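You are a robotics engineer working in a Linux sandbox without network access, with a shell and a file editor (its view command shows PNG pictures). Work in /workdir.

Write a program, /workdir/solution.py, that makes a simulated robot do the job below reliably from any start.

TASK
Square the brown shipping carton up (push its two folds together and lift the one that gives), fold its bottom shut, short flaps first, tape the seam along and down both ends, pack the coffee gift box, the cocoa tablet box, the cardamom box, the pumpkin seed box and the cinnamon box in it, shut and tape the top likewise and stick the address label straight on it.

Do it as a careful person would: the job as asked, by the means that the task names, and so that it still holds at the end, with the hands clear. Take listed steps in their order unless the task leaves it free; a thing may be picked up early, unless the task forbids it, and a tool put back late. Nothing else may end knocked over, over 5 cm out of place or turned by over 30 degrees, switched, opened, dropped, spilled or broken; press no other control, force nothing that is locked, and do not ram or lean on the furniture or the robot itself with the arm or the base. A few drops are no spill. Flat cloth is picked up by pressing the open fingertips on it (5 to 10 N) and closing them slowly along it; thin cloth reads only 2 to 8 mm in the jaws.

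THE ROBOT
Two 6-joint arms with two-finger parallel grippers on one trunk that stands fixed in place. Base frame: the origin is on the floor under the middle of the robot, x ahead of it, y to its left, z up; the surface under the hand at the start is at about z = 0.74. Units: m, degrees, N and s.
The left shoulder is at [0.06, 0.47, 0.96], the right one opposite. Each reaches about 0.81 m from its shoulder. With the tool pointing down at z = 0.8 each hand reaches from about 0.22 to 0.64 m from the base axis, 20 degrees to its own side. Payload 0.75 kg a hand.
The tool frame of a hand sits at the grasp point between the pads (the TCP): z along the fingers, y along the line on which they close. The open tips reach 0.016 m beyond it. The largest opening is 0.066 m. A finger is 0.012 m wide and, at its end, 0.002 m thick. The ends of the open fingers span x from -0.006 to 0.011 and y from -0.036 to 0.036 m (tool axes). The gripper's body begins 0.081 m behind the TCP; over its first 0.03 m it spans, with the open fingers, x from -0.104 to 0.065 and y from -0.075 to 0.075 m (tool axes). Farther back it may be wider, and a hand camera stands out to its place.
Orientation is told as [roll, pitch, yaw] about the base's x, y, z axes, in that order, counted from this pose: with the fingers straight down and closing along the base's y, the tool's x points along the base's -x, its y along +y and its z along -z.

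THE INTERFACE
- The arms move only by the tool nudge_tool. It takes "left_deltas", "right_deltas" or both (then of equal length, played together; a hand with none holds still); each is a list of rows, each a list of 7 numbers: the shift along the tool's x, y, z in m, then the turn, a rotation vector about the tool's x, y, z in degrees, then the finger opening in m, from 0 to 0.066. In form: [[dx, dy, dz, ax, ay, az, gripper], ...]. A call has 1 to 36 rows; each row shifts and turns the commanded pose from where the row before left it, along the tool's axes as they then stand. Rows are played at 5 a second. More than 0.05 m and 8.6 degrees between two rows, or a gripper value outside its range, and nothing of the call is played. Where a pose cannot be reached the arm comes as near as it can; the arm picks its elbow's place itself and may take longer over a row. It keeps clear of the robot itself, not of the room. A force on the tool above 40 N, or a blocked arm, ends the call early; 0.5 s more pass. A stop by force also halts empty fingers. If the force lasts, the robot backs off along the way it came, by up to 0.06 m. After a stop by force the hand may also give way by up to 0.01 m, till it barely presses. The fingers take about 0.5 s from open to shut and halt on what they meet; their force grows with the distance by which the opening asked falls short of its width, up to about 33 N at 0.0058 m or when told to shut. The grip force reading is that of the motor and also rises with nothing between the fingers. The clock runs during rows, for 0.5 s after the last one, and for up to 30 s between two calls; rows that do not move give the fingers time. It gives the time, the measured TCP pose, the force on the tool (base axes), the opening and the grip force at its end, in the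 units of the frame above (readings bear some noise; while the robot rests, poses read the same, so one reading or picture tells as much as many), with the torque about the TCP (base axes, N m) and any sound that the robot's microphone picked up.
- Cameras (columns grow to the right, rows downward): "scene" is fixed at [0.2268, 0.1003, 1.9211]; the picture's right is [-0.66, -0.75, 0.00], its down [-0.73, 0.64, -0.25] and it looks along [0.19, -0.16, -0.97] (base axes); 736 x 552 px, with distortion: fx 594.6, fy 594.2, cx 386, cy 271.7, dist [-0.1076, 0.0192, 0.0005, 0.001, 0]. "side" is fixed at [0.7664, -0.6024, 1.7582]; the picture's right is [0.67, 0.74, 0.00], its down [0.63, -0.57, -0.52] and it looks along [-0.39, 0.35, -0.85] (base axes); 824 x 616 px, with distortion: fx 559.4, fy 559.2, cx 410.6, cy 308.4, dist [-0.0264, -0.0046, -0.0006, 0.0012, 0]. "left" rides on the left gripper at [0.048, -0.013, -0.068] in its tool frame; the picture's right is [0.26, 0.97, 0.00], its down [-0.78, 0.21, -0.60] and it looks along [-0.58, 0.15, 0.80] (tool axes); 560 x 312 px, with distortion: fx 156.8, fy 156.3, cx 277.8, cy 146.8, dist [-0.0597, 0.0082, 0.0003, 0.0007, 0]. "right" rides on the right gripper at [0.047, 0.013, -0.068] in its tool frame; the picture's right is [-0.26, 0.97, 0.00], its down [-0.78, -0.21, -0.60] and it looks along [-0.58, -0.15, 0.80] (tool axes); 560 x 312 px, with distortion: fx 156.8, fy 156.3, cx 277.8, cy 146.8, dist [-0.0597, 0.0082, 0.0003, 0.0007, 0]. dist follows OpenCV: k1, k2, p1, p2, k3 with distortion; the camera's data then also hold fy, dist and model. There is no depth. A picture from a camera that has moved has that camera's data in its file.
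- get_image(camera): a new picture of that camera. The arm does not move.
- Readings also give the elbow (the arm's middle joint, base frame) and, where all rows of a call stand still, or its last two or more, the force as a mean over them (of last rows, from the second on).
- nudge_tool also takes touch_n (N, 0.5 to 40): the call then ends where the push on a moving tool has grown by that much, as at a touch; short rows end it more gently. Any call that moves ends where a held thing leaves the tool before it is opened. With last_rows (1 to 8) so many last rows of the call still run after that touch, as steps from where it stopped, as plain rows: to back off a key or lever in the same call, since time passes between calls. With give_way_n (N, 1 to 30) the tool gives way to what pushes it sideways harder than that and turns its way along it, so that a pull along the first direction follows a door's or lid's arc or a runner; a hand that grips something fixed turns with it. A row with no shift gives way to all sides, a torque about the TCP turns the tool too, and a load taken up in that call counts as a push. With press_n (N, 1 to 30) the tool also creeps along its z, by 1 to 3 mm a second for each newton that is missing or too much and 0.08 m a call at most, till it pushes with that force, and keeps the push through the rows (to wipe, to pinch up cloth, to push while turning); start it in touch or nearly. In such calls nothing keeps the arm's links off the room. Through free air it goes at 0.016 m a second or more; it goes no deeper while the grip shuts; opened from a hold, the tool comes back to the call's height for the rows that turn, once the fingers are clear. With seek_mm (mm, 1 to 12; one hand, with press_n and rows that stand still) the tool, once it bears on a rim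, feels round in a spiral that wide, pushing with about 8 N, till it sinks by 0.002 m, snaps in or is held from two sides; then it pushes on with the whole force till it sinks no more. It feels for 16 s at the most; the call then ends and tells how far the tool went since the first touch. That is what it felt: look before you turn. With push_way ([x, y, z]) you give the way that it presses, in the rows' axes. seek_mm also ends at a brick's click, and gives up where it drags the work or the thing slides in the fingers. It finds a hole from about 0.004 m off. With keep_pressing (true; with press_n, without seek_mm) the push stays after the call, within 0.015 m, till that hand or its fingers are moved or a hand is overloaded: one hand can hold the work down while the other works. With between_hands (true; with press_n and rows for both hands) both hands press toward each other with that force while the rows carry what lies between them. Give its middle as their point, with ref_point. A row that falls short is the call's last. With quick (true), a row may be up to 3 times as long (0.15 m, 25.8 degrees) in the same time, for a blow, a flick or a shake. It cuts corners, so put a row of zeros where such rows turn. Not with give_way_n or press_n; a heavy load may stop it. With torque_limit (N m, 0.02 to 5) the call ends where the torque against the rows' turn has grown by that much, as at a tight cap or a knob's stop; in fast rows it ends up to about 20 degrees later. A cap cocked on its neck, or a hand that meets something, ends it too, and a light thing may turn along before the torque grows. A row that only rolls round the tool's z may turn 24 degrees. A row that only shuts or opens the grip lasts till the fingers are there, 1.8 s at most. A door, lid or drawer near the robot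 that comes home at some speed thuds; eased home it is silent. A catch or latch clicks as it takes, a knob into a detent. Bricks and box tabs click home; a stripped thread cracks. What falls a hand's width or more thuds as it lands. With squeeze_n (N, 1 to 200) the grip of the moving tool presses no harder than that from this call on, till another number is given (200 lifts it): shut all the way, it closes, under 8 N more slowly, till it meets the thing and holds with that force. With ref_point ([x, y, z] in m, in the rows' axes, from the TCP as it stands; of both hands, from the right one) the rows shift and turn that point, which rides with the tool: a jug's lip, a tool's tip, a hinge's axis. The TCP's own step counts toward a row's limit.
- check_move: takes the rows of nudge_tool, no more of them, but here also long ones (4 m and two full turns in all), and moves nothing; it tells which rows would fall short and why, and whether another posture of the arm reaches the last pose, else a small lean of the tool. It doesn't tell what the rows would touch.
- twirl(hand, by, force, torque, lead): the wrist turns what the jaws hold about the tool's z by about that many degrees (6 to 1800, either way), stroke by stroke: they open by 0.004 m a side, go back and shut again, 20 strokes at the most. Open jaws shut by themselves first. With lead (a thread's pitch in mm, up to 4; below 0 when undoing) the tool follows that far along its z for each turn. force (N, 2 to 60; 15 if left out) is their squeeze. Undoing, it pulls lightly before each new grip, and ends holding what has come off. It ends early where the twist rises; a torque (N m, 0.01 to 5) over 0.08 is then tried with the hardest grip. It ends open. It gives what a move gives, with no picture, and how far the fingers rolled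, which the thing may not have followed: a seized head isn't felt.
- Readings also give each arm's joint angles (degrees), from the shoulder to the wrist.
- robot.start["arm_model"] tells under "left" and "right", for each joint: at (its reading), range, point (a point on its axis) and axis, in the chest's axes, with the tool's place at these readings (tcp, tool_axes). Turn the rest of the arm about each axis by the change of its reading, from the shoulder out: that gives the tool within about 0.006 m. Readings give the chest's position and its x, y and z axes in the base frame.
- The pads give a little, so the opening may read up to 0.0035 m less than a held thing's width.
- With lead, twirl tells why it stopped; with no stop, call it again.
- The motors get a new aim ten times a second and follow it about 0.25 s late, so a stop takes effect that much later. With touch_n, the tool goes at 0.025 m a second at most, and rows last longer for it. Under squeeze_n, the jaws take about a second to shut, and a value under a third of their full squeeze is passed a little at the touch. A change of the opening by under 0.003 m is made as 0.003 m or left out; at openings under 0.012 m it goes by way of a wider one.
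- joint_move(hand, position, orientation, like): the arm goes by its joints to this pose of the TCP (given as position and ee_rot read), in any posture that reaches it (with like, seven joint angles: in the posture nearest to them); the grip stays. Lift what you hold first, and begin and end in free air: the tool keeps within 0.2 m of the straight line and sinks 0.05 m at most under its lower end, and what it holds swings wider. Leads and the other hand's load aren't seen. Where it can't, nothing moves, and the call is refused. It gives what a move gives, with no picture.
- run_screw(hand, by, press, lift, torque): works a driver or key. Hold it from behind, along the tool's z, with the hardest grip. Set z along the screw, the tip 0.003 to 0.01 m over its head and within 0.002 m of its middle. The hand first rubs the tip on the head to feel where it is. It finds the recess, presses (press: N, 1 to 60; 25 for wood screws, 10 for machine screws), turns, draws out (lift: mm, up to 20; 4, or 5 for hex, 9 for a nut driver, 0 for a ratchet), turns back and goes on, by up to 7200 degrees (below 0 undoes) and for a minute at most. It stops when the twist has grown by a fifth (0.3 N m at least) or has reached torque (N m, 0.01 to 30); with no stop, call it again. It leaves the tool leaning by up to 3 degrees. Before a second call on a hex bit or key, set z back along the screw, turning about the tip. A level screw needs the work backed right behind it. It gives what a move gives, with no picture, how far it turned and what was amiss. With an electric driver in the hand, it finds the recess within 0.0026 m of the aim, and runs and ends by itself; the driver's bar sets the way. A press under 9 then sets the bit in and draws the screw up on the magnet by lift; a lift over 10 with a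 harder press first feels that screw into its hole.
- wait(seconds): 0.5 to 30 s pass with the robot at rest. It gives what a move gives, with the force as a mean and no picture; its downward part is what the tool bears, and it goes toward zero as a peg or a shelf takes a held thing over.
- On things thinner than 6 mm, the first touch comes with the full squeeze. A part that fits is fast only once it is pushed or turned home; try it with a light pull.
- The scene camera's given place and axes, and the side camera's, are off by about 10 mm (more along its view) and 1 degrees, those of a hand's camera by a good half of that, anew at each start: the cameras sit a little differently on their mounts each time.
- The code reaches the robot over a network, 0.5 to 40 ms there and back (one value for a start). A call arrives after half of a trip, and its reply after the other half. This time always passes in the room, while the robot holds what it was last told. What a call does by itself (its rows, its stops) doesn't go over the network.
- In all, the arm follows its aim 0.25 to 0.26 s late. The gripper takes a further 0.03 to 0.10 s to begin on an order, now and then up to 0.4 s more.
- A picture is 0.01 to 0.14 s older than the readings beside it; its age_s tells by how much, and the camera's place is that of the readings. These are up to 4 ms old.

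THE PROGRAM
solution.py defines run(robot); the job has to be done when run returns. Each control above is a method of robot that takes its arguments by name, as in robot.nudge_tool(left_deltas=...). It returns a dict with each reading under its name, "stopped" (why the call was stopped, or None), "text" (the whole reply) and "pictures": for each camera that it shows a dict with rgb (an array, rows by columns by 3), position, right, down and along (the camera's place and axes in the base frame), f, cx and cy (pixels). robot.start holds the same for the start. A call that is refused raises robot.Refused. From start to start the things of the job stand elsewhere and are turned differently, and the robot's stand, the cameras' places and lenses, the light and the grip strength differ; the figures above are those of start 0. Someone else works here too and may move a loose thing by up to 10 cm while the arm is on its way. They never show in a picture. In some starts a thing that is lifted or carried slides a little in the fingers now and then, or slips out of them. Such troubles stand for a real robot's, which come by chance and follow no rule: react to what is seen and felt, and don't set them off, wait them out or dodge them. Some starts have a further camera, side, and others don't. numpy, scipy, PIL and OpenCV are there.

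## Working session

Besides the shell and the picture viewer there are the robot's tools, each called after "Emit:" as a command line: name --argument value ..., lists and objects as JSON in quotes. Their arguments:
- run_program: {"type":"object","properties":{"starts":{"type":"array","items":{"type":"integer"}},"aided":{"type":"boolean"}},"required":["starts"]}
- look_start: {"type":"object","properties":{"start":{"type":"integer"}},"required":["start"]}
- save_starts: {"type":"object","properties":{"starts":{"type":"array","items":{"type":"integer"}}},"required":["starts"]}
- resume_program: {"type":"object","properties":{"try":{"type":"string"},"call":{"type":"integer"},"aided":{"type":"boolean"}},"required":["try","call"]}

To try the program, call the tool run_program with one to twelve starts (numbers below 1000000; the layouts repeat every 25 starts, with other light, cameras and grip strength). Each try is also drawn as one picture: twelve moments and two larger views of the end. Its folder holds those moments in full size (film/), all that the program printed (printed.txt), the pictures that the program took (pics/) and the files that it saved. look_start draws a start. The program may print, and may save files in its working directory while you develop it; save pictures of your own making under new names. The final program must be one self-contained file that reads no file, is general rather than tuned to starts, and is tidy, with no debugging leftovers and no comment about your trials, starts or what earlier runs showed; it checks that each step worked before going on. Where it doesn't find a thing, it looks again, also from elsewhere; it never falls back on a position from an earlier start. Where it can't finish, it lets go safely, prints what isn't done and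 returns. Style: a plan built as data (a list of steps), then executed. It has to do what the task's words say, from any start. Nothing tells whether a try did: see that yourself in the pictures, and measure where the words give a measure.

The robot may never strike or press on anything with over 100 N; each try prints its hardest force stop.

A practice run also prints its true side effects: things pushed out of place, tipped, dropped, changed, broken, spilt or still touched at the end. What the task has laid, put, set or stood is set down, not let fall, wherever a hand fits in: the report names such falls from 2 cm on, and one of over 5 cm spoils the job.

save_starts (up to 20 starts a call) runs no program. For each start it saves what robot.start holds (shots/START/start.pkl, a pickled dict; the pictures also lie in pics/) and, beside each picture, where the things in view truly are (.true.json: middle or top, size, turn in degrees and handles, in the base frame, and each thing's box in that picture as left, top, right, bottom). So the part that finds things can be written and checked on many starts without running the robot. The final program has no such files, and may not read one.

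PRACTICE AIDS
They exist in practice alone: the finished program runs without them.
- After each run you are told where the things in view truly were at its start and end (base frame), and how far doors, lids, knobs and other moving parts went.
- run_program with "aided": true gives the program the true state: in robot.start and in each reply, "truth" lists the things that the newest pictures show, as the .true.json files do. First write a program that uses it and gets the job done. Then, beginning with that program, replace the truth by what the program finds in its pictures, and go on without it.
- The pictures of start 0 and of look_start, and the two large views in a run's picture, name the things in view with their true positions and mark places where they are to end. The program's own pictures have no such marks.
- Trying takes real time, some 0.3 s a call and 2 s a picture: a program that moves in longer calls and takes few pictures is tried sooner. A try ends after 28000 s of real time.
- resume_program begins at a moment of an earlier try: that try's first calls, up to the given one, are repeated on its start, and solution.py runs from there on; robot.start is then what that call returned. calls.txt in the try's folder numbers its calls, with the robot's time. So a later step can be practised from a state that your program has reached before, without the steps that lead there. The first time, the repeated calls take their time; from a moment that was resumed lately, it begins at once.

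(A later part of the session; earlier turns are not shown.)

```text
truly, at the start (base frame, m): coffee gift box middle [0.336, 0.305, 0.76], turned -80.0 degrees; brown shipping carton inside top [0.326, 0.098, 0.828], turned -66.0 degrees; cocoa tablet box middle [0.325, 0.413, 0.758], turned -176.0 degrees; cardamom box middle [0.34, 0.523, 0.755], turned 69.0 degrees; pumpkin seed box middle [0.53, -0.422, 0.756], turned -112.0 degrees; cinnamon box middle [0.395, -0.424, 0.754], turned -87.0 degrees; address label middle [0.6, 0.354, 0.815], turned -110.0 degrees; brown shipping carton back bottom flap middle [0.35, -0.077, 0.752], turned to 0.0 degrees (shut 90.0, open 0.0); brown shipping carton front bottom flap middle [0.281, 0.078, 0.742], turned to 0.0 degrees (shut 90.0, open 0.0); brown shipping carton left bottom flap middle [0.271, 0.112, 0.749], turned to 0.0 degrees (shut 90.0, open 0.0); brown shipping carton back wall middle [0.436, -0.039, 0.752], turned to 178.0 degrees (shut 90.0, open 0.0); brown shipping carton left wall middle [0.353, 0.148, 0.749], turned to 2.0 degrees (shut 90.0, open 0.0); brown shipping carton back top flap middle [0.521, -0.002, 0.752], turned to 0.0 degrees (shut 90.0, open 0.0); brown shipping carton front top flap middle [0.453, 0.154, 0.742], turned to 0.0 degrees (shut 90.0, open 0.0); brown shipping carton left top flap middle [0.435, 0.185, 0.749], turned to 0.0 degrees (shut 90.0, open 0.0); red tape gun middle [0.453, -0.265, 0.769], turned -11.0 degrees
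truly, at the end (base frame, m): brown shipping carton middle [0.391, -0.13, 0.792], turned 157.0 degrees; coffee gift box middle [0.462, -0.118, 0.767], turned 71.0 degrees; brown shipping carton inside top [0.426, -0.05, 0.748], turned 157.0 degrees; cocoa tablet box middle [0.354, -0.07, 0.765], turned -112.0 degrees; cardamom box middle [0.404, 0.004, 0.762], turned 66.0 degrees; pumpkin seed box middle [0.495, -0.035, 0.763], turned 64.0 degrees; cinnamon box middle [0.488, -0.047, 0.793], turned 69.0 degrees; address label middle [0.443, -0.015, 0.845], turned -113.0 degrees
truly, parts that move: brown shipping carton back bottom flap turns from 90 (shut) to 0 (open) degrees: 0 at the start, -4.2 to 90.3 on the way, 90 at the end; brown shipping carton front bottom flap turns from 90 (shut) to 0 (open) degrees: 0 at the start, -1.4 to 90.3 on the way, 90 at the end; brown shipping carton left bottom flap turns from 90 (shut) to 0 (open) degrees: 0 at the start, -1.8 to 172 on the way, 89.7 at the end; brown shipping carton back wall turns from 90 (shut) to 0 (open) degrees: 178 at the start, 45 to 178 on the way, 88 at the end; brown shipping carton left wall turns from 90 (shut) to 0 (open) degrees: 2 at the start, 2 to 135 on the way, 92 at the end; brown shipping carton back top flap turns from 90 (shut) to 0 (open) degrees: 0 at the start, -2.2 to 90.3 on the way, 90.3 at the end; brown shipping carton front top flap turns from 90 (shut) to 0 (open) degrees: 0 at the start, -4.9 to 90.3 on the way, 90.1 at the end; brown shipping carton left top flap turns from 90 (shut) to 0 (open) degrees: 0 at the start, -1.3 to 107.1 on the way, 90 at the end
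The carton is packed, taped and labelled.

start 6006: the program ran to its end; ended at 1089 s after 459 calls; force stops 0; side effects: none; picture: runs/137_start6006/film.png
truly, at the start (base frame, m): coffee gift box middle [0.574, 0.467, 0.76], turned 129.0 degrees; brown shipping carton inside top [0.354, 0.026, 0.828], turned -85.0 degrees; cocoa tablet box middle [0.499, 0.29, 0.758], turned -141.0 degrees; cardamom box middle [0.347, 0.216, 0.755], turned 150.0 degrees; pumpkin seed box middle [0.345, -0.498, 0.756], turned -31.0 degrees; cinnamon box middle [0.619, -0.498, 0.754], turned -128.0 degrees; address label middle [0.639, 0.298, 0.815], turned -62.0 degrees; brown shipping carton back bottom flap middle [0.321, -0.148, 0.752], turned to 0.0 degrees (shut 90.0, open 0.0); brown shipping carton back wall middle [0.414, -0.139, 0.752], turned to 178.0 degrees (shut 90.0, open 0.0); brown shipping carton right bottom flap middle [0.328, -0.182, 0.745], turned to -0.0 degrees (shut 90.0, open 0.0); brown shipping carton right wall middle [0.418, -0.174, 0.745], turned to 2.0 degrees (shut 90.0, open 0.0); brown shipping carton front bottom flap middle [0.305, 0.022, 0.742], turned to 0.0 degrees (shut 90.0, open 0.0); brown shipping carton left bottom flap middle [0.306, 0.057, 0.749], turned to 0.0 degrees (shut 90.0, open 0.0); brown shipping carton back top flap middle [0.508, -0.13, 0.752], turned to 0.0 degrees (shut 90.0, open 0.0); brown shipping carton left wall middle [0.395, 0.065, 0.749], turned to 2.0 degrees (shut 90.0, open 0.0); brown shipping carton right top flap middle [0.507, -0.165, 0.745], turned to -0.0 degrees (shut 90.0, open 0.0)
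truly, at the end (base frame, m): brown shipping carton middle [0.387, -0.118, 0.792], turned 160.0 degrees; coffee gift box middle [0.455, -0.099, 0.767], turned 72.0 degrees; brown shipping carton inside top [0.416, -0.037, 0.748], turned 160.0 degrees; cocoa tablet box middle [0.349, -0.062, 0.765], turned 72.0 degrees; cardamom box middle [0.394, 0.016, 0.762], turned 71.0 degrees; pumpkin seed box middle [0.489, -0.013, 0.763], turned 73.0 degrees; cinnamon box middle [0.481, -0.026, 0.793], turned -105.0 degrees; address label middle [0.433, 0.0, 0.845], turned -110.0 degrees
truly, parts that move: brown shipping carton back bottom flap turns from 90 (shut) to 0 (open) degrees: 0 at the start, -5.4 to 90.4 on the way, 90 at the end; brown shipping carton back wall turns from 90 (shut) to 0 (open) degrees: 178 at the start, 45 to 178 on the way, 88.1 at the end; brown shipping carton right bottom flap turns from 90 (shut) to 0 (open) degrees: -0 at the start, -1 to 172 on the way, 89.7 at the end; brown shipping carton right wall turns from 90 (shut) to 0 (open) degrees: 2 at the start, 2 to 135 on the way, 91.9 at the end; brown shipping carton front bottom flap turns from 90 (shut) to 0 (open) degrees: 0 at the start, -1.5 to 90.3 on the way, 90 at the end; brown shipping carton left bottom flap turns from 90 (shut) to 0 (open) degrees: 0 at the start, -1.8 to 172 on the way, 89.7 at the end; brown shipping carton back top flap turns from 90 (shut) to 0 (open) degrees: 0 at the start, -1.3 to 90.3 on the way, 90.3 at the end; brown shipping carton left wall turns from 90 (shut) to 0 (open) degrees: 2 at the start, 2 to 135 on the way, 91.9 at the end
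The carton is packed, taped and labelled.

start 6008: the program ran to its end; ended at 1144 s after 472 calls; force stops 0; side effects: none; picture: runs/137_start6008/film.png
truly, at the start (base frame, m): brown shipping carton middle [0.463, 0.056, 0.742], turned -90.0 degrees; coffee gift box middle [0.609, 0.448, 0.76], turned -27.0 degrees; brown shipping carton inside top [0.418, 0.056, 0.828], turned -90.0 degrees; cocoa tablet box middle [0.535, 0.278, 0.758], turned -173.0 degrees; cardamom box middle [0.383, 0.437, 0.755], turned 128.0 degrees; pumpkin seed box middle [0.417, -0.57, 0.756], turned -89.0 degrees; cinnamon box middle [0.648, -0.45, 0.754], turned -68.0 degrees; address label middle [0.647, 0.285, 0.815], turned -72.0 degrees; brown shipping carton back bottom flap middle [0.368, -0.114, 0.752], turned to 0.0 degrees (shut 90.0, open 0.0); brown shipping carton back wall middle [0.462, -0.114, 0.752], turned to 178.0 degrees (shut 90.0, open 0.0); brown shipping carton front bottom flap middle [0.369, 0.056, 0.742], turned to 0.0 degrees (shut 90.0, open 0.0); brown shipping carton left bottom flap middle [0.373, 0.091, 0.749], turned to 0.0 degrees (shut 90.0, open 0.0); brown shipping carton back top flap middle [0.556, -0.114, 0.752], turned to 0.0 degrees (shut 90.0, open 0.0); brown shipping carton left wall middle [0.463, 0.091, 0.749], turned to 2.0 degrees (shut 90.0, open 0.0); red tape gun middle [0.502, -0.321, 0.769], turned 5.0 degrees; brown shipping carton front top flap middle [0.557, 0.055, 0.742], turned to 0.0 degrees (shut 90.0, open 0.0)
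truly, at the end (base frame, m): brown shipping carton middle [0.38, -0.135, 0.792], turned 159.0 degrees; coffee gift box middle [0.443, -0.123, 0.767], turned -115.0 degrees; brown shipping carton inside top [0.412, -0.054, 0.748], turned 159.0 degrees; cocoa tablet box middle [0.34, -0.079, 0.765], turned -111.0 degrees; cardamom box middle [0.384, 0.0, 0.762], turned 70.0 degrees; pumpkin seed box middle [0.477, -0.037, 0.763], turned 69.0 degrees; cinnamon box middle [0.477, -0.046, 0.793], turned -107.0 degrees; address label middle [0.428, -0.019, 0.845], turned -111.0 degrees
truly, parts that move: brown shipping carton back bottom flap turns from 90 (shut) to 0 (open) degrees: 0 at the start, -6.4 to 90.4 on the way, 90 at the end; brown shipping carton back wall turns from 90 (shut) to 0 (open) degrees: 178 at the start, 45 to 178 on the way, 88 at the end; brown shipping carton front bottom flap turns from 90 (shut) to 0 (open) degrees: 0 at the start, -1 to 90.3 on the way, 90 at the end; brown shipping carton left bottom flap turns from 90 (shut) to 0 (open) degrees: 0 at the start, -1.5 to 172 on the way, 89.8 at the end; brown shipping carton back top flap turns from 90 (shut) to 0 (open) degrees: 0 at the start, -2.1 to 90.3 on the way, 90.3 at the end; brown shipping carton left wall turns from 90 (shut) to 0 (open) degrees: 2 at the start, 2 to 135 on the way, 92 at the end; brown shipping carton front top flap turns from 90 (shut) to 0 (open) degrees: 0 at the start, -7.2 to 90.3 on the way, 90.1 at the end; brown shipping carton left top flap turns from 90 (shut) to 0 (open) degrees: 0 at the start, -1.2 to 106.7 on the way, 90 at the end
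The carton is packed, taped and labelled.

start 6011: the program ran to its end; ended at 1332 s after 559 calls; force stops 1, the hardest at 40 N; side effects: none; picture: runs/137_start6011/film.png
truly, at the start (base frame, m): coffee gift box middle [0.41, 0.563, 0.76], turned 61.0 degrees; brown shipping carton inside top [0.303, 0.176, 0.828], turned -88.0 degrees; cocoa tablet box middle [0.394, 0.373, 0.758], turned -125.0 degrees; cardamom box middle [0.296, 0.504, 0.755], turned -51.0 degrees; pumpkin seed box middle [0.347, -0.315, 0.756], turned 26.0 degrees; cinnamon box middle [0.487, -0.362, 0.754], turned -65.0 degrees; address label middle [0.62, 0.387, 0.815], turned -88.0 degrees; brown shipping carton left wall middle [0.346, 0.212, 0.749], turned to 2.0 degrees (shut 90.0, open 0.0); brown shipping carton back bottom flap middle [0.26, 0.004, 0.752], turned to 0.0 degrees (shut 90.0, open 0.0); brown shipping carton left top flap middle [0.436, 0.216, 0.749], turned to 0.0 degrees (shut 90.0, open 0.0); brown shipping carton back wall middle [0.354, 0.008, 0.752], turned to 178.0 degrees (shut 90.0, open 0.0); brown shipping carton left bottom flap middle [0.256, 0.209, 0.749], turned to 0.0 degrees (shut 90.0, open 0.0); brown shipping carton front top flap middle [0.441, 0.181, 0.742], turned to 0.0 degrees (shut 90.0, open 0.0); brown shipping carton front bottom flap middle [0.254, 0.174, 0.742], turned to 0.0 degrees (shut 90.0, open 0.0); brown shipping carton back top flap middle [0.448, 0.011, 0.752], turned to 0.0 degrees (shut 90.0, open 0.0); label feeder middle [0.646, 0.388, 0.777], turned -88.0 degrees
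truly, at the end (base frame, m): brown shipping carton middle [0.365, -0.073, 0.792], turned 156.0 degrees; coffee gift box middle [0.434, -0.065, 0.767], turned -111.0 degrees; brown shipping carton inside top [0.4, 0.006, 0.748], turned 156.0 degrees; cardamom box middle [0.395, 0.061, 0.762], turned -112.0 degrees; pumpkin seed box middle [0.471, 0.023, 0.763], turned -112.0 degrees; cinnamon box middle [0.465, 0.014, 0.793], turned 69.0 degrees; address label middle [0.417, 0.041, 0.845], turned -113.0 degrees
truly, parts that move: brown shipping carton left wall turns from 90 (shut) to 0 (open) degrees: 2 at the start, 2 to 135 on the way, 91.9 at the end; brown shipping carton back bottom flap turns from 90 (shut) to 0 (open) degrees: 0 at the start, -5.9 to 90.3 on the way, 90 at the end; brown shipping carton left top flap turns from 90 (shut) to 0 (open) degrees: 0 at the start, -1.3 to 110.9 on the way, 90 at the end; brown shipping carton back wall turns from 90 (shut) to 0 (open) degrees: 178 at the start, 45 to 178 on the way, 88.1 at the end; brown shipping carton left bottom flap turns from 90 (shut) to 0 (open) degrees: 0 at the start, -1.2 to 170.1 on the way, 89.8 at the end; brown shipping carton front top flap turns from 90 (shut) to 0 (open) degrees: 0 at the start, -4.7 to 90.3 on the way, 90.1 at the end; brown shipping carton front bottom flap turns from 90 (shut) to 0 (open) degrees: 0 at the start, -3.3 to 90.3 on the way, 90 at the end; brown shipping carton back top flap turns from 90 (shut) to 0 (open) degrees: 0 at the start, -1.6 to 90.3 on the way, 90.3 at the end
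Trouble: the tape has not caught on the carton
The carton is packed, taped and labelled.

start 6013: the program ran to its end; ended at 1180 s after 487 calls; force stops 0; side effects: none; picture: runs/137_start6013/film.png
truly, at the start (base frame, m): coffee gift box middle [0.339, 0.268, 0.76], turned 8.0 degrees; brown shipping carton inside top [0.388, -0.015, 0.828], turned -109.0 degrees; cocoa tablet box middle [0.626, 0.339, 0.758], turned -89.0 degrees; cardamom box middle [0.311, 0.385, 0.755], turned -66.0 degrees; pumpkin seed box middle [0.418, -0.528, 0.756], turned -98.0 degrees; cinnamon box middle [0.363, -0.645, 0.754], turned -11.0 degrees; address label middle [0.499, 0.223, 0.815], turned -98.0 degrees; brown shipping carton back wall middle [0.375, -0.19, 0.752], turned to 178.0 degrees (shut 90.0, open 0.0); brown shipping carton right wall middle [0.364, -0.224, 0.745], turned to 2.0 degrees (shut 90.0, open 0.0); brown shipping carton back bottom flap middle [0.286, -0.16, 0.752], turned to 0.0 degrees (shut 90.0, open 0.0); brown shipping carton back top flap middle [0.464, -0.221, 0.752], turned to 0.0 degrees (shut 90.0, open 0.0); brown shipping carton right bottom flap middle [0.279, -0.195, 0.745], turned to -0.0 degrees (shut 90.0, open 0.0); brown shipping carton right top flap middle [0.449, -0.253, 0.745], turned to -0.0 degrees (shut 90.0, open 0.0); brown shipping carton left bottom flap middle [0.356, 0.033, 0.749], turned to 0.0 degrees (shut 90.0, open 0.0); brown shipping carton front bottom flap middle [0.341, 0.001, 0.742], turned to 0.0 degrees (shut 90.0, open 0.0); red tape gun middle [0.5, -0.352, 0.769], turned -4.0 degrees
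truly, at the end (base frame, m): brown shipping carton middle [0.367, -0.125, 0.792], turned 158.0 degrees; coffee gift box middle [0.434, -0.113, 0.767], turned 72.0 degrees; brown shipping carton inside top [0.399, -0.045, 0.748], turned 158.0 degrees; cocoa tablet box middle [0.334, -0.073, 0.765], turned -115.0 degrees; cardamom box middle [0.371, 0.007, 0.762], turned 67.0 degrees; pumpkin seed box middle [0.468, -0.026, 0.763], turned 69.0 degrees; cinnamon box middle [0.459, -0.037, 0.793], turned -111.0 degrees; address label middle [0.416, -0.01, 0.845], turned -112.0 degrees
truly, parts that move: brown shipping carton back wall turns from 90 (shut) to 0 (open) degrees: 178 at the start, 45 to 178 on the way, 88.1 at the end; brown shipping carton right wall turns from 90 (shut) to 0 (open) degrees: 2 at the start, 2 to 135 on the way, 91.9 at the end; brown shipping carton back bottom flap turns from 90 (shut) to 0 (open) degrees: 0 at the start, -4.2 to 90.4 on the way, 90 at the end; brown shipping carton back top flap turns from 90 (shut) to 0 (open) degrees: 0 at the start, -0.9 to 90.3 on the way, 90.3 at the end; brown shipping carton right bottom flap turns from 90 (shut) to 0 (open) degrees: -0 at the start, -0 to 172 on the way, 89.7 at the end; brown shipping carton right top flap turns from 90 (shut) to 0 (open) degrees: -0 at the start, -1.2 to 110 on the way, 90 at the end; brown shipping carton left bottom flap turns from 90 (shut) to 0 (open) degrees: 0 at the start, -0.4 to 172 on the way, 89.7 at the end; brown shipping carton front bottom flap turns from 90 (shut) to 0 (open) degrees: 0 at the start, -0.9 to 90.3 on the way, 90 at the end
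The carton is packed, taped and labelled.

start 6014: the program ran to its end; ended at 1122 s after 484 calls; force stops 0; side effects: none; picture: runs/137_start6014/film.png
truly, at the start (base frame, m): coffee gift box middle [0.348, 0.309, 0.76], turned -66.0 degrees; brown shipping carton inside top [0.425, 0.065, 0.828], turned -90.0 degrees; cocoa tablet box middle [0.344, 0.411, 0.758], turned 107.0 degrees; cardamom box middle [0.481, 0.485, 0.755], turned -56.0 degrees; pumpkin seed box middle [0.365, -0.539, 0.756], turned 101.0 degrees; cinnamon box middle [0.563, -0.525, 0.754], turned -74.0 degrees; address label middle [0.58, 0.31, 0.815], turned -90.0 degrees; brown shipping carton back bottom flap middle [0.376, -0.105, 0.752], turned to 0.0 degrees (shut 90.0, open 0.0); brown shipping carton left bottom flap middle [0.38, 0.1, 0.749], turned to 0.0 degrees (shut 90.0, open 0.0); brown shipping carton right bottom flap middle [0.38, -0.14, 0.745], turned to -0.0 degrees (shut 90.0, open 0.0); brown shipping carton left wall middle [0.47, 0.1, 0.749], turned to 2.0 degrees (shut 90.0, open 0.0); brown shipping carton front bottom flap middle [0.376, 0.065, 0.742], turned to 0.0 degrees (shut 90.0, open 0.0); brown shipping carton back wall middle [0.47, -0.105, 0.752], turned to 178.0 degrees (shut 90.0, open 0.0); brown shipping carton right wall middle [0.47, -0.14, 0.745], turned to 2.0 degrees (shut 90.0, open 0.0); label feeder middle [0.606, 0.31, 0.777], turned -90.0 degrees; brown shipping carton left top flap middle [0.56, 0.1, 0.749], turned to 0.0 degrees (shut 90.0, open 0.0)
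truly, at the end (base frame, m): brown shipping carton middle [0.405, -0.141, 0.792], turned 156.0 degrees; coffee gift box middle [0.476, -0.124, 0.767], turned 66.0 degrees; brown shipping carton inside top [0.44, -0.061, 0.748], turned 156.0 degrees; cocoa tablet box middle [0.376, -0.083, 0.765], turned 66.0 degrees; cardamom box middle [0.413, -0.007, 0.762], turned -113.0 degrees; pumpkin seed box middle [0.509, -0.039, 0.763], turned -115.0 degrees; cinnamon box middle [0.505, -0.053, 0.793], turned -111.0 degrees; address label middle [0.46, -0.025, 0.845], turned -114.0 degrees
truly, parts that move: brown shipping carton back bottom flap turns from 90 (shut) to 0 (open) degrees: 0 at the start, -4.6 to 90.3 on the way, 90 at the end; brown shipping carton left bottom flap turns from 90 (shut) to 0 (open) degrees: 0 at the start, -0.9 to 172 on the way, 89.7 at the end; brown shipping carton right bottom flap turns from 90 (shut) to 0 (open) degrees: -0 at the start, -0.5 to 172 on the way, 89.7 at the end; brown shipping carton left wall turns from 90 (shut) to 0 (open) degrees: 2 at the start, 2 to 135 on the way, 92.1 at the end; brown shipping carton front bottom flap turns from 90 (shut) to 0 (open) degrees: 0 at the start, -1.4 to 90.4 on the way, 90 at the end; brown shipping carton back wall turns from 90 (shut) to 0 (open) degrees: 178 at the start, 45 to 178 on the way, 87.9 at the end; brown shipping carton right wall turns from 90 (shut) to 0 (open) degrees: 2 at the start, 2 to 135 on the way, 92.1 at the end; brown shipping carton left top flap turns from 90 (shut) to 0 (open) degrees: 0 at the start, -1.3 to 104.3 on the way, 89.8 at the end
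The carton is packed, taped and labelled.

start 6016: the program ran to its end; ended at 1134 s after 472 calls; force stops 0; side effects: none; picture: runs/137_start6016/film.png
truly, at the start (base frame, m): brown shipping carton middle [0.374, 0.001, 0.742], turned -74.0 degrees; coffee gift box middle [0.381, 0.206, 0.76], turned -5.0 degrees; brown shipping carton inside top [0.331, -0.012, 0.828], turned -74.0 degrees; cocoa tablet box middle [0.325, 0.39, 0.758], turned -107.0 degrees; cardamom box middle [0.499, 0.313, 0.755], turned -7.0 degrees; pumpkin seed box middle [0.536, -0.598, 0.756], turned -63.0 degrees; cinnamon box middle [0.38, -0.523, 0.754], turned -90.0 degrees; address label middle [0.625, 0.279, 0.815], turned -125.0 degrees; brown shipping carton left top flap middle [0.45, 0.059, 0.749], turned to 0.0 degrees (shut 90.0, open 0.0); brown shipping carton left wall middle [0.364, 0.034, 0.749], turned to 2.0 degrees (shut 90.0, open 0.0); brown shipping carton back bottom flap middle [0.331, -0.189, 0.752], turned to 0.0 degrees (shut 90.0, open 0.0); brown shipping carton back wall middle [0.421, -0.163, 0.752], turned to 178.0 degrees (shut 90.0, open 0.0); brown shipping carton front top flap middle [0.464, 0.027, 0.742], turned to 0.0 degrees (shut 90.0, open 0.0); brown shipping carton left bottom flap middle [0.277, 0.009, 0.749], turned to 0.0 degrees (shut 90.0, open 0.0); brown shipping carton front bottom flap middle [0.283, -0.025, 0.742], turned to 0.0 degrees (shut 90.0, open 0.0); brown shipping carton back top flap middle [0.511, -0.136, 0.752], turned to 0.0 degrees (shut 90.0, open 0.0)
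truly, at the end (base frame, m): brown shipping carton middle [0.383, -0.124, 0.792], turned 158.0 degrees; coffee gift box middle [0.453, -0.114, 0.767], turned 72.0 degrees; brown shipping carton inside top [0.414, -0.044, 0.748], turned 158.0 degrees; cocoa tablet box middle [0.352, -0.068, 0.765], turned -112.0 degrees; cardamom box middle [0.388, 0.012, 0.762], turned 68.0 degrees; pumpkin seed box middle [0.49, -0.019, 0.763], turned -108.0 degrees; cinnamon box middle [0.478, -0.035, 0.793], turned 73.0 degrees; address label middle [0.431, -0.011, 0.845], turned -111.0 degrees
truly, parts that move: brown shipping carton left top flap turns from 90 (shut) to 0 (open) degrees: 0 at the start, -1.4 to 107.2 on the way, 90 at the end; brown shipping carton left wall turns from 90 (shut) to 0 (open) degrees: 2 at the start, 2 to 135 on the way, 91.9 at the end; brown shipping carton back bottom flap turns from 90 (shut) to 0 (open) degrees: 0 at the start, -6 to 90.4 on the way, 90 at the end; brown shipping carton back wall turns from 90 (shut) to 0 (open) degrees: 178 at the start, 45 to 178 on the way, 88.1 at the end; brown shipping carton front top flap turns from 90 (shut) to 0 (open) degrees: 0 at the start, -6.7 to 90.3 on the way, 90.1 at the end; brown shipping carton left bottom flap turns from 90 (shut) to 0 (open) degrees: 0 at the start, -1 to 172 on the way, 89.7 at the end; brown shipping carton front bottom flap turns from 90 (shut) to 0 (open) degrees: 0 at the start, -1.1 to 90.3 on the way, 90 at the end; brown shipping carton back top flap turns from 90 (shut) to 0 (open) degrees: 0 at the start, -2.7 to 90.3 on the way, 90.3 at the end
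Trouble: the coffee gift box is not between the fingers
The carton is packed, taped and labelled.

start 6019: the program ran to its end; ended at 826 s after 330 calls; force stops 0; side effects: none; picture: runs/137_start6019/film.png
truly, at the start (base frame, m): brown shipping carton middle [0.475, 0.089, 0.742], turned -85.0 degrees; coffee gift box middle [0.527, 0.46, 0.76], turned -98.0 degrees; brown shipping carton inside top [0.43, 0.085, 0.828], turned -85.0 degrees; cocoa tablet box middle [0.446, 0.326, 0.758], turned 78.0 degrees; cardamom box middle [0.361, 0.478, 0.755], turned -12.0 degrees; pumpkin seed box middle [0.347, -0.441, 0.756], turned -52.0 degrees; cinnamon box middle [0.464, -0.55, 0.754], turned -140.0 degrees; address label middle [0.656, 0.28, 0.815], turned -91.0 degrees; brown shipping carton back bottom flap middle [0.397, -0.089, 0.752], turned to 0.0 degrees (shut 90.0, open 0.0); brown shipping carton back wall middle [0.491, -0.08, 0.752], turned to 178.0 degrees (shut 90.0, open 0.0); brown shipping carton front bottom flap middle [0.381, 0.08, 0.742], turned to 0.0 degrees (shut 90.0, open 0.0); brown shipping carton left bottom flap middle [0.382, 0.115, 0.749], turned to 0.0 degrees (shut 90.0, open 0.0); brown shipping carton left wall middle [0.471, 0.124, 0.749], turned to 2.0 degrees (shut 90.0, open 0.0); brown shipping carton back top flap middle [0.584, -0.071, 0.752], turned to 0.0 degrees (shut 90.0, open 0.0); red tape gun middle [0.513, -0.29, 0.769], turned -9.0 degrees; brown shipping carton front top flap middle [0.568, 0.098, 0.742], turned to 0.0 degrees (shut 90.0, open 0.0)
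truly, at the end (base frame, m): brown shipping carton middle [0.376, -0.08, 0.792], turned 159.0 degrees; coffee gift box middle [0.444, -0.066, 0.767], turned 70.0 degrees; brown shipping carton inside top [0.408, 0.0, 0.748], turned 159.0 degrees; cocoa tablet box middle [0.446, 0.326, 0.758], turned 78.0 degrees; cardamom box middle [0.361, 0.478, 0.755], turned -12.0 degrees; pumpkin seed box middle [0.347, -0.441, 0.756], turned -52.0 degrees; cinnamon box middle [0.464, -0.55, 0.754], turned -140.0 degrees; address label middle [0.656, 0.28, 0.815], turned -91.0 degrees
truly, parts that move: brown shipping carton back bottom flap turns from 90 (shut) to 0 (open) degrees: 0 at the start, -4.4 to 90.4 on the way, 90.2 at the end; brown shipping carton back wall turns from 90 (shut) to 0 (open) degrees: 178 at the start, 45 to 178 on the way, 88 at the end; brown shipping carton front bottom flap turns from 90 (shut) to 0 (open) degrees: 0 at the start, -1.9 to 90.3 on the way, 90.2 at the end; brown shipping carton left bottom flap turns from 90 (shut) to 0 (open) degrees: 0 at the start, -1.3 to 172 on the way, 89.9 at the end; brown shipping carton left wall turns from 90 (shut) to 0 (open) degrees: 2 at the start, 2 to 135 on the way, 92 at the end; brown shipping carton back top flap turns from 90 (shut) to 0 (open) degrees: 0 at the start, -0.4 to 1.2 on the way, -0.2 at the end; brown shipping carton front top flap turns from 90 (shut) to 0 (open) degrees: 0 at the start, -0.1 to 3.8 on the way, 0.1 at the end; brown shipping carton left top flap turns from 90 (shut) to 0 (open) degrees: 0 at the start, -1.4 to 1.2 on the way, 1.2 at the end
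Trouble: the coffee gift box is not in the carton
Trouble: the coffee gift box is not to be found
Trouble: the coffee gift box is not to be found
Trouble: the coffee gift box is not to be found
Not done: pack the coffee gift box; pack the cocoa tablet box; pack the cardamom box; pack the pumpkin seed box; pack the cinnamon box; shut and tape the top; stick the label on; rub the label on; have the tape gun lie in its place

start 6022: the program ran to its end; ended at 1189 s after 509 calls; force stops 0; side effects: none; picture: runs/137_start6022/film.png
truly, at the start (base frame, m): brown shipping carton middle [0.483, 0.14, 0.742], turned -93.0 degrees; coffee gift box middle [0.415, 0.305, 0.76], turned -90.0 degrees; brown shipping carton inside top [0.439, 0.142, 0.828], turned -93.0 degrees; cocoa tablet box middle [0.412, 0.396, 0.758], turned 133.0 degrees; cardamom box middle [0.419, 0.507, 0.755], turned -29.0 degrees; pumpkin seed box middle [0.523, -0.485, 0.756], turned -141.0 degrees; cinnamon box middle [0.602, -0.386, 0.754], turned -100.0 degrees; address label middle [0.568, 0.369, 0.815], turned -81.0 degrees; brown shipping carton back bottom flap middle [0.382, -0.025, 0.752], turned to 0.0 degrees (shut 90.0, open 0.0); brown shipping carton right bottom flap middle [0.384, -0.06, 0.745], turned to -0.0 degrees (shut 90.0, open 0.0); brown shipping carton back wall middle [0.475, -0.03, 0.752], turned to 178.0 degrees (shut 90.0, open 0.0); brown shipping carton right wall middle [0.474, -0.065, 0.745], turned to 2.0 degrees (shut 90.0, open 0.0); label feeder middle [0.594, 0.373, 0.777], turned -81.0 degrees; brown shipping carton front bottom flap middle [0.39, 0.145, 0.742], turned to 0.0 degrees (shut 90.0, open 0.0); brown shipping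 carton back top flap middle [0.569, -0.034, 0.752], turned to 0.0 degrees (shut 90.0, open 0.0); brown shipping carton left bottom flap middle [0.395, 0.179, 0.749], turned to 0.0 degrees (shut 90.0, open 0.0)
truly, at the end (base frame, m): brown shipping carton middle [0.388, -0.142, 0.792], turned 155.0 degrees; coffee gift box middle [0.464, -0.138, 0.767], turned 69.0 degrees; brown shipping carton inside top [0.424, -0.063, 0.748], turned 155.0 degrees; cardamom box middle [0.405, -0.01, 0.762], turned -113.0 degrees; pumpkin seed box middle [0.496, -0.049, 0.763], turned -113.0 degrees; cinnamon box middle [0.485, -0.058, 0.793], turned -109.0 degrees; address label middle [0.445, -0.029, 0.845], turned -115.0 degrees
truly, parts that move: brown shipping carton back bottom flap turns from 90 (shut) to 0 (open) degrees: 0 at the start, -5.1 to 90.3 on the way, 90 at the end; brown shipping carton right bottom flap turns from 90 (shut) to 0 (open) degrees: -0 at the start, -0.4 to 172 on the way, 89.8 at the end; brown shipping carton back wall turns from 90 (shut) to 0 (open) degrees: 178 at the start, 45 to 178 on the way, 88 at the end; brown shipping carton right wall turns from 90 (shut) to 0 (open) degrees: 2 at the start, 2 to 135 on the way, 92 at the end; brown shipping carton front bottom flap turns from 90 (shut) to 0 (open) degrees: 0 at the start, -3.6 to 90.3 on the way, 90 at the end; brown shipping carton back top flap turns from 90 (shut) to 0 (open) degrees: 0 at the start, -1.1 to 90.3 on the way, 90.3 at the end; brown shipping carton left bottom flap turns from 90 (shut) to 0 (open) degrees: 0 at the start, -1.5 to 172 on the way, 89.7 at the end; brown shipping carton left top flap turns from 90 (shut) to 0 (open) degrees: 0 at the start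, -1.4 to 105.7 on the way, 90 at the end
Trouble: the cocoa tablet box has slipped from the fingers
The carton is packed, taped and labelled.
```

```bash
cd /workdir && ls runs | tail -15 && cat runs/137_start6023/printed.txt && cat runs/137_start6019/printed.txt && ls runs/137_start6023/pics | tail -30 && cat src/e_job.py
```

```text
136_start5012
136_start5014
136_start5016
137_start6000
137_start6002
137_start6004
137_start6006
137_start6008
137_start6011
137_start6013
137_start6014
137_start6016
137_start6019
137_start6022
137_start6023
Trouble: the coffee gift box is not to be found
Trouble: the coffee gift box is not to be found
Trouble: the coffee gift box is not to be found
Trouble: the coffee gift box is not to be found
Not done: pack the coffee gift box; pack the cocoa tablet box; pack the cardamom box; pack the pumpkin seed box; pack the cinnamon box; shut and tape the top; stick the label on; rub the label on; have the tape gun lie in its place
Trouble: the coffee gift box is not in the carton
Trouble: the coffee gift box is not to be found
Trouble: the coffee gift box is not to be found
Trouble: the coffee gift box is not to be found
Not done: pack the coffee gift box; pack the cocoa tablet box; pack the cardamom box; pack the pumpkin seed box; pack the cinnamon box; shut and tape the top; stick the label on; rub the label on; have the tape gun lie in its place
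342_scene.json
342_scene.png
345_left.json
345_left.png
348_scene.json
348_scene.png
352_left.json
352_left.png
359_scene.json
359_scene.png
360_left.json
360_left.png
361_right.json
361_right.png
364_scene.json
364_scene.png
368_left.json
368_left.png
371_scene.json
371_scene.png
375_left.json
375_left.png
378_scene.json
378_scene.png
382_left.json
382_left.png
385_scene.json
385_scene.png
388_left.json
388_left.png


# --------------------------------------------------------------------------- the job and its survey

SURVEY = ((0, 35, 75, 55, 80, 115), (-5, 10, 120, 65, 80, -30), (50, 45, 45, 0, 95, 15),
          (45, 0, 130, 25, 10, -20), (80, 55, 30, -45, 105, -100), (80, 5, 125, -65, 55, -75))
GLIMPSED, FOUND, SURE = 0.2, 0.55, 0.78  # shares of a thing's outline or look that match
CROSS = np.array([Z, X + Z, Z - X])  # the middle and both ends of a block's top
Taken = namedtuple("Taken", "arm name pose")


class Job:
    """The robot and what is known of the things."""
    site = property(lambda self: self.carton.site)

    def __init__(self, robot):
        self.rig = Rig(robot)
        self.eyes = Eyes(self.rig)
        self.near_edge = None  # of the table
        self.carton = None
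        self.loose = {"tape gun": Shape(lying_gun, ("red", "not red"), (0.45, 0, 0), LOOSE),
                      "address label": Shape(lying_label, ("white", "not white"), (0.45, 0, 0), LOOSE),
                      **{name: on_table(lying_box, *box.size) for name, box in BOXES.items()}}  # what lies on the table
        self.taken = None  # which arm holds which of these, and in what pose it took it
        self.stroke = None  # of the tape gun
        self.gun_place = None  # the pose in which it was taken, till it lies there again

    def obstacles(self, names):
        """The blocks that those loose things take up; the label stands for its feeder."""
        bulk = {"address label": standing_feeder, "tape gun": partial(lying_gun, blocks=GUN_BULK)}
        return np.vstack([np.zeros((0, 4, 3))] + [bulk.get(name, self.loose[name].build)(*self.loose[name].value) for name in names])

    def all_but(self, name):
        return np.vstack([self.obstacles(self.loose.keys() - {name}), self.carton.blocks, [PLATE]])

    def room_for(self, site, left=None, right=None, margin=0.015):
        """The nearest site to that one where the carton, and hands in those poses, are in reach and clear of the loose things."""
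        hands = [(arm, pose) for arm, pose in zip(self.rig.arms.values(), (left, right)) if pose]
        blocks = np.vstack([Carton(site).blocks] + [hand_at(pose) for _, pose in hands])
        shifts = grid(np.arange(-0.08, 0.035, 0.01), np.arange(-0.08, 0.145, 0.01), [0])
        shifts = shifts[site.centre[0] + shifts[:, 0] > self.near_edge + 0.075]
        strain = vec(*(sum(arm.strain(shifted(pose, shift)) for arm, pose in hands) for shift in shifts))
        room = np.minimum(clearance(blocks, np.vstack([self.obstacles(self.loose), [PLATE]]), shifts), margin)
        return site._replace(centre=site.centre + shifts[np.argmin(np.linalg.norm(shifts * (1.5, 1, 1), axis=1) + 3 * strain - 10 * room)])

    def inspect(self, *shapes, far=0.12, turn=32):
        """Look at the carton from both hands and from above, and keep the shape that suits best; returns the view from above."""
        self.rig.swing(*(Pose(vec(0.29, -0.02 - 0.33 * arm.sign, 1.09), rot_z(68 * arm.sign) @ DOWN, OPEN)
                         for arm in self.rig.arms.values()))
        views = [self.eyes.look(camera) for camera in ("scene", *SIDES)]

        def fitted(shape, searched, reaches):
            search(searched, shape, around(shape, far, 0.01, turn, 4), 0.01, reaches)
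            sightings = fit([(view, shape) for view in views], [shape, *(view.guesses[-1] for view in views[1:])], (10, 5, 3))
            report(self, shape, views, sightings)
            return match(sightings), shape

        fits = [fitted(deepcopy(shape), views[:1], (8, 4, 3)) for shape in shapes]
        if max(merit for merit, _ in fits) < 0.52:
            fits += [fitted(deepcopy(shape), searched, (14,)) for shape in shapes for searched in (views, views[1:])]
        merit, shape = max(fits, key=lambda pair: pair[0])
        require(merit > 0.34, "the carton does not look as it should")
        self.carton = shape
        self.update(views[0])
        return views[0]

    def glance(self, flaps=SHUT):
        """Follow up from above where the standing carton has slid to; returns the view, if the carton shows in it."""
        view, shape = self.eyes.look(), Carton(self.site, flaps, 1, 0)
        sightings = fit([(view, shape)], [shape], (16, 8, 3))
        report(self, shape, [view], sightings)
        if match(sightings, 2.5) > 0.45:
            self.carton = shape
            return view
        return None

    def match_at(self, view, name, places):
        """Put a loose thing at that one of the places which suits the view best; returns how well it does, and the place."""
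        shape = self.loose[name]
        merit = recognise(view, shape, printed(name), places) if name in BOXES else search([view], shape, places, 0.007)
        return merit, tuple(shape.value)

    def all_over(self, view, name):
        """The places on the table where the view has the colour of a loose thing."""
        spots = partial(spots_of, view, self.carton.blocks, self.near_edge)
        if name in BOXES:
            return turned(spots("not table", TABLE + BOXES[name].size[2]), np.arange(0, 360, 12))
        if name == "tape gun":
            return turned(spots("red", 0.78), np.arange(0, 360, 8))
        return turned(spots("white", 0.815), np.arange(90, 270, 8))

    def find(self, view, name):
        """Look for a loose thing where it was, and then all over the table; returns whether it shows."""
        shape, before = self.loose[name], self.loose[name].value.copy()
        merit, place = self.match_at(view, name, around(shape, 0.012, 0.004, 12, 4))
        confirmed(self, name, view, merit)
        if merit < SURE:
            merit, place = max((merit, place), self.match_at(view, name, self.all_over(view, name)))
        put(shape, place if merit > FOUND else before)
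        return merit > FOUND

    def update(self, view):
        """Follow up the loose things whose places are in sight; returns those found."""
        return [name for name, shape in self.loose.items()
                if view.shows(shape.blocks[0, 0] + CROSS @ shape.blocks[0, 1:]).all() and self.find(view, name)]

    def hover_over(self, name, arm, grasp, height):
        """Bring the hand over a loose thing, wherever it has been put meanwhile; returns the pose in which to take it."""
        shape, move = self.loose[name], partial(self.rig.swing_one, arm)
        for _ in range(4):
            move(PARKED)
            view = self.eyes.look()
            if name not in self.update(view):
                self.find(view, name)
            aimed, centre, yaw = grasp(shape), shape.centre, shape.yaw
            move([backed(aimed, 0.12), backed(aimed, height)])
            self.rig.settle(arm.side)
            view = self.eyes.look(arm.side)
            if self.find(view, name) and norm(shape.centre - centre) < 0.025 and abs(wrap(shape.yaw - yaw)) < 20:
                seen(self, name, view)
                turn = rot_z(shape.yaw - yaw)
                return Pose(shape.centre + turn @ (aimed.p - centre), turn @ aimed.R, aimed.gap)
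            move(backed(aimed, 0.12))
        raise Trouble(f"the {name} is not to be found")


def survey(job):
    """Find the things and, from pictures of them in many postures, the faults of the arms and cameras."""
    rig, eyes = job.rig, job.eyes
    rig.swing(PARKED, PARKED)
    before = eyes.look()
    job.near_edge, job.carton = table_edge(before), Carton(Site(vec(0.45, 0.05, 0), 0, LYING, 2), wall_doubt=0)
    search([before], job.carton, around(job.carton, 0.24, 0.015, 44, 4), 0.012)
    require(match(fit([(before, job.carton)], [job.carton, eyes.scene], (8, 4, 3))) > 0.5, "the flat carton is not to be seen")
    marks = [job.carton] + [shape for name, shape in job.loose.items() if job.find(before, name)]
    views = []
    for side in SIDES:
        for q in SURVEY:
            rig.swing(**{side: Posture(q)})
            views.append(eyes.look(side))
        rig.swing(**{side: PARKED})
    after = eyes.look()
    marks = [shape for shape in marks if match([Sighting(after, shape, 3)]) > 0.8 * match([Sighting(before, shape, 3)])]
    require(job.carton in marks, "the carton has been moved")
    require(calibrate(job, views, after, marks), "the pictures from the hands do not agree with the one from above")
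    job.near_edge = table_edge(after)
    for name in job.loose:
        require(any(job.find(view, name) for view in [after] + views), f"the {name} is not to be seen")


def calibrate(job, views, scene, marks):
    arms, fingers = job.rig.arms.values(), [(view, Fingers()) for view in views]
    fit(fingers, [arm.mount for arm in arms], (22, 12, 5))
    guesses = [job.eyes.scene, *marks, *(guess for arm in arms for guess in (arm.offsets, arm.seat))]
    fit([(view, job.carton) for view in views] + [(scene, shape) for shape in marks], guesses, (36, 20, 10))
    guesses += [arm.mount for arm in arms] + [view.guesses[-1] for view in views]
    sightings = fit([(view, shape) for view in views + [scene] for shape in marks] + fingers, guesses, (6, 3))
    return all(match([s for s in sightings if s.view.arm is arm and s.shape is job.carton]) > 0.5 for arm in arms)
```

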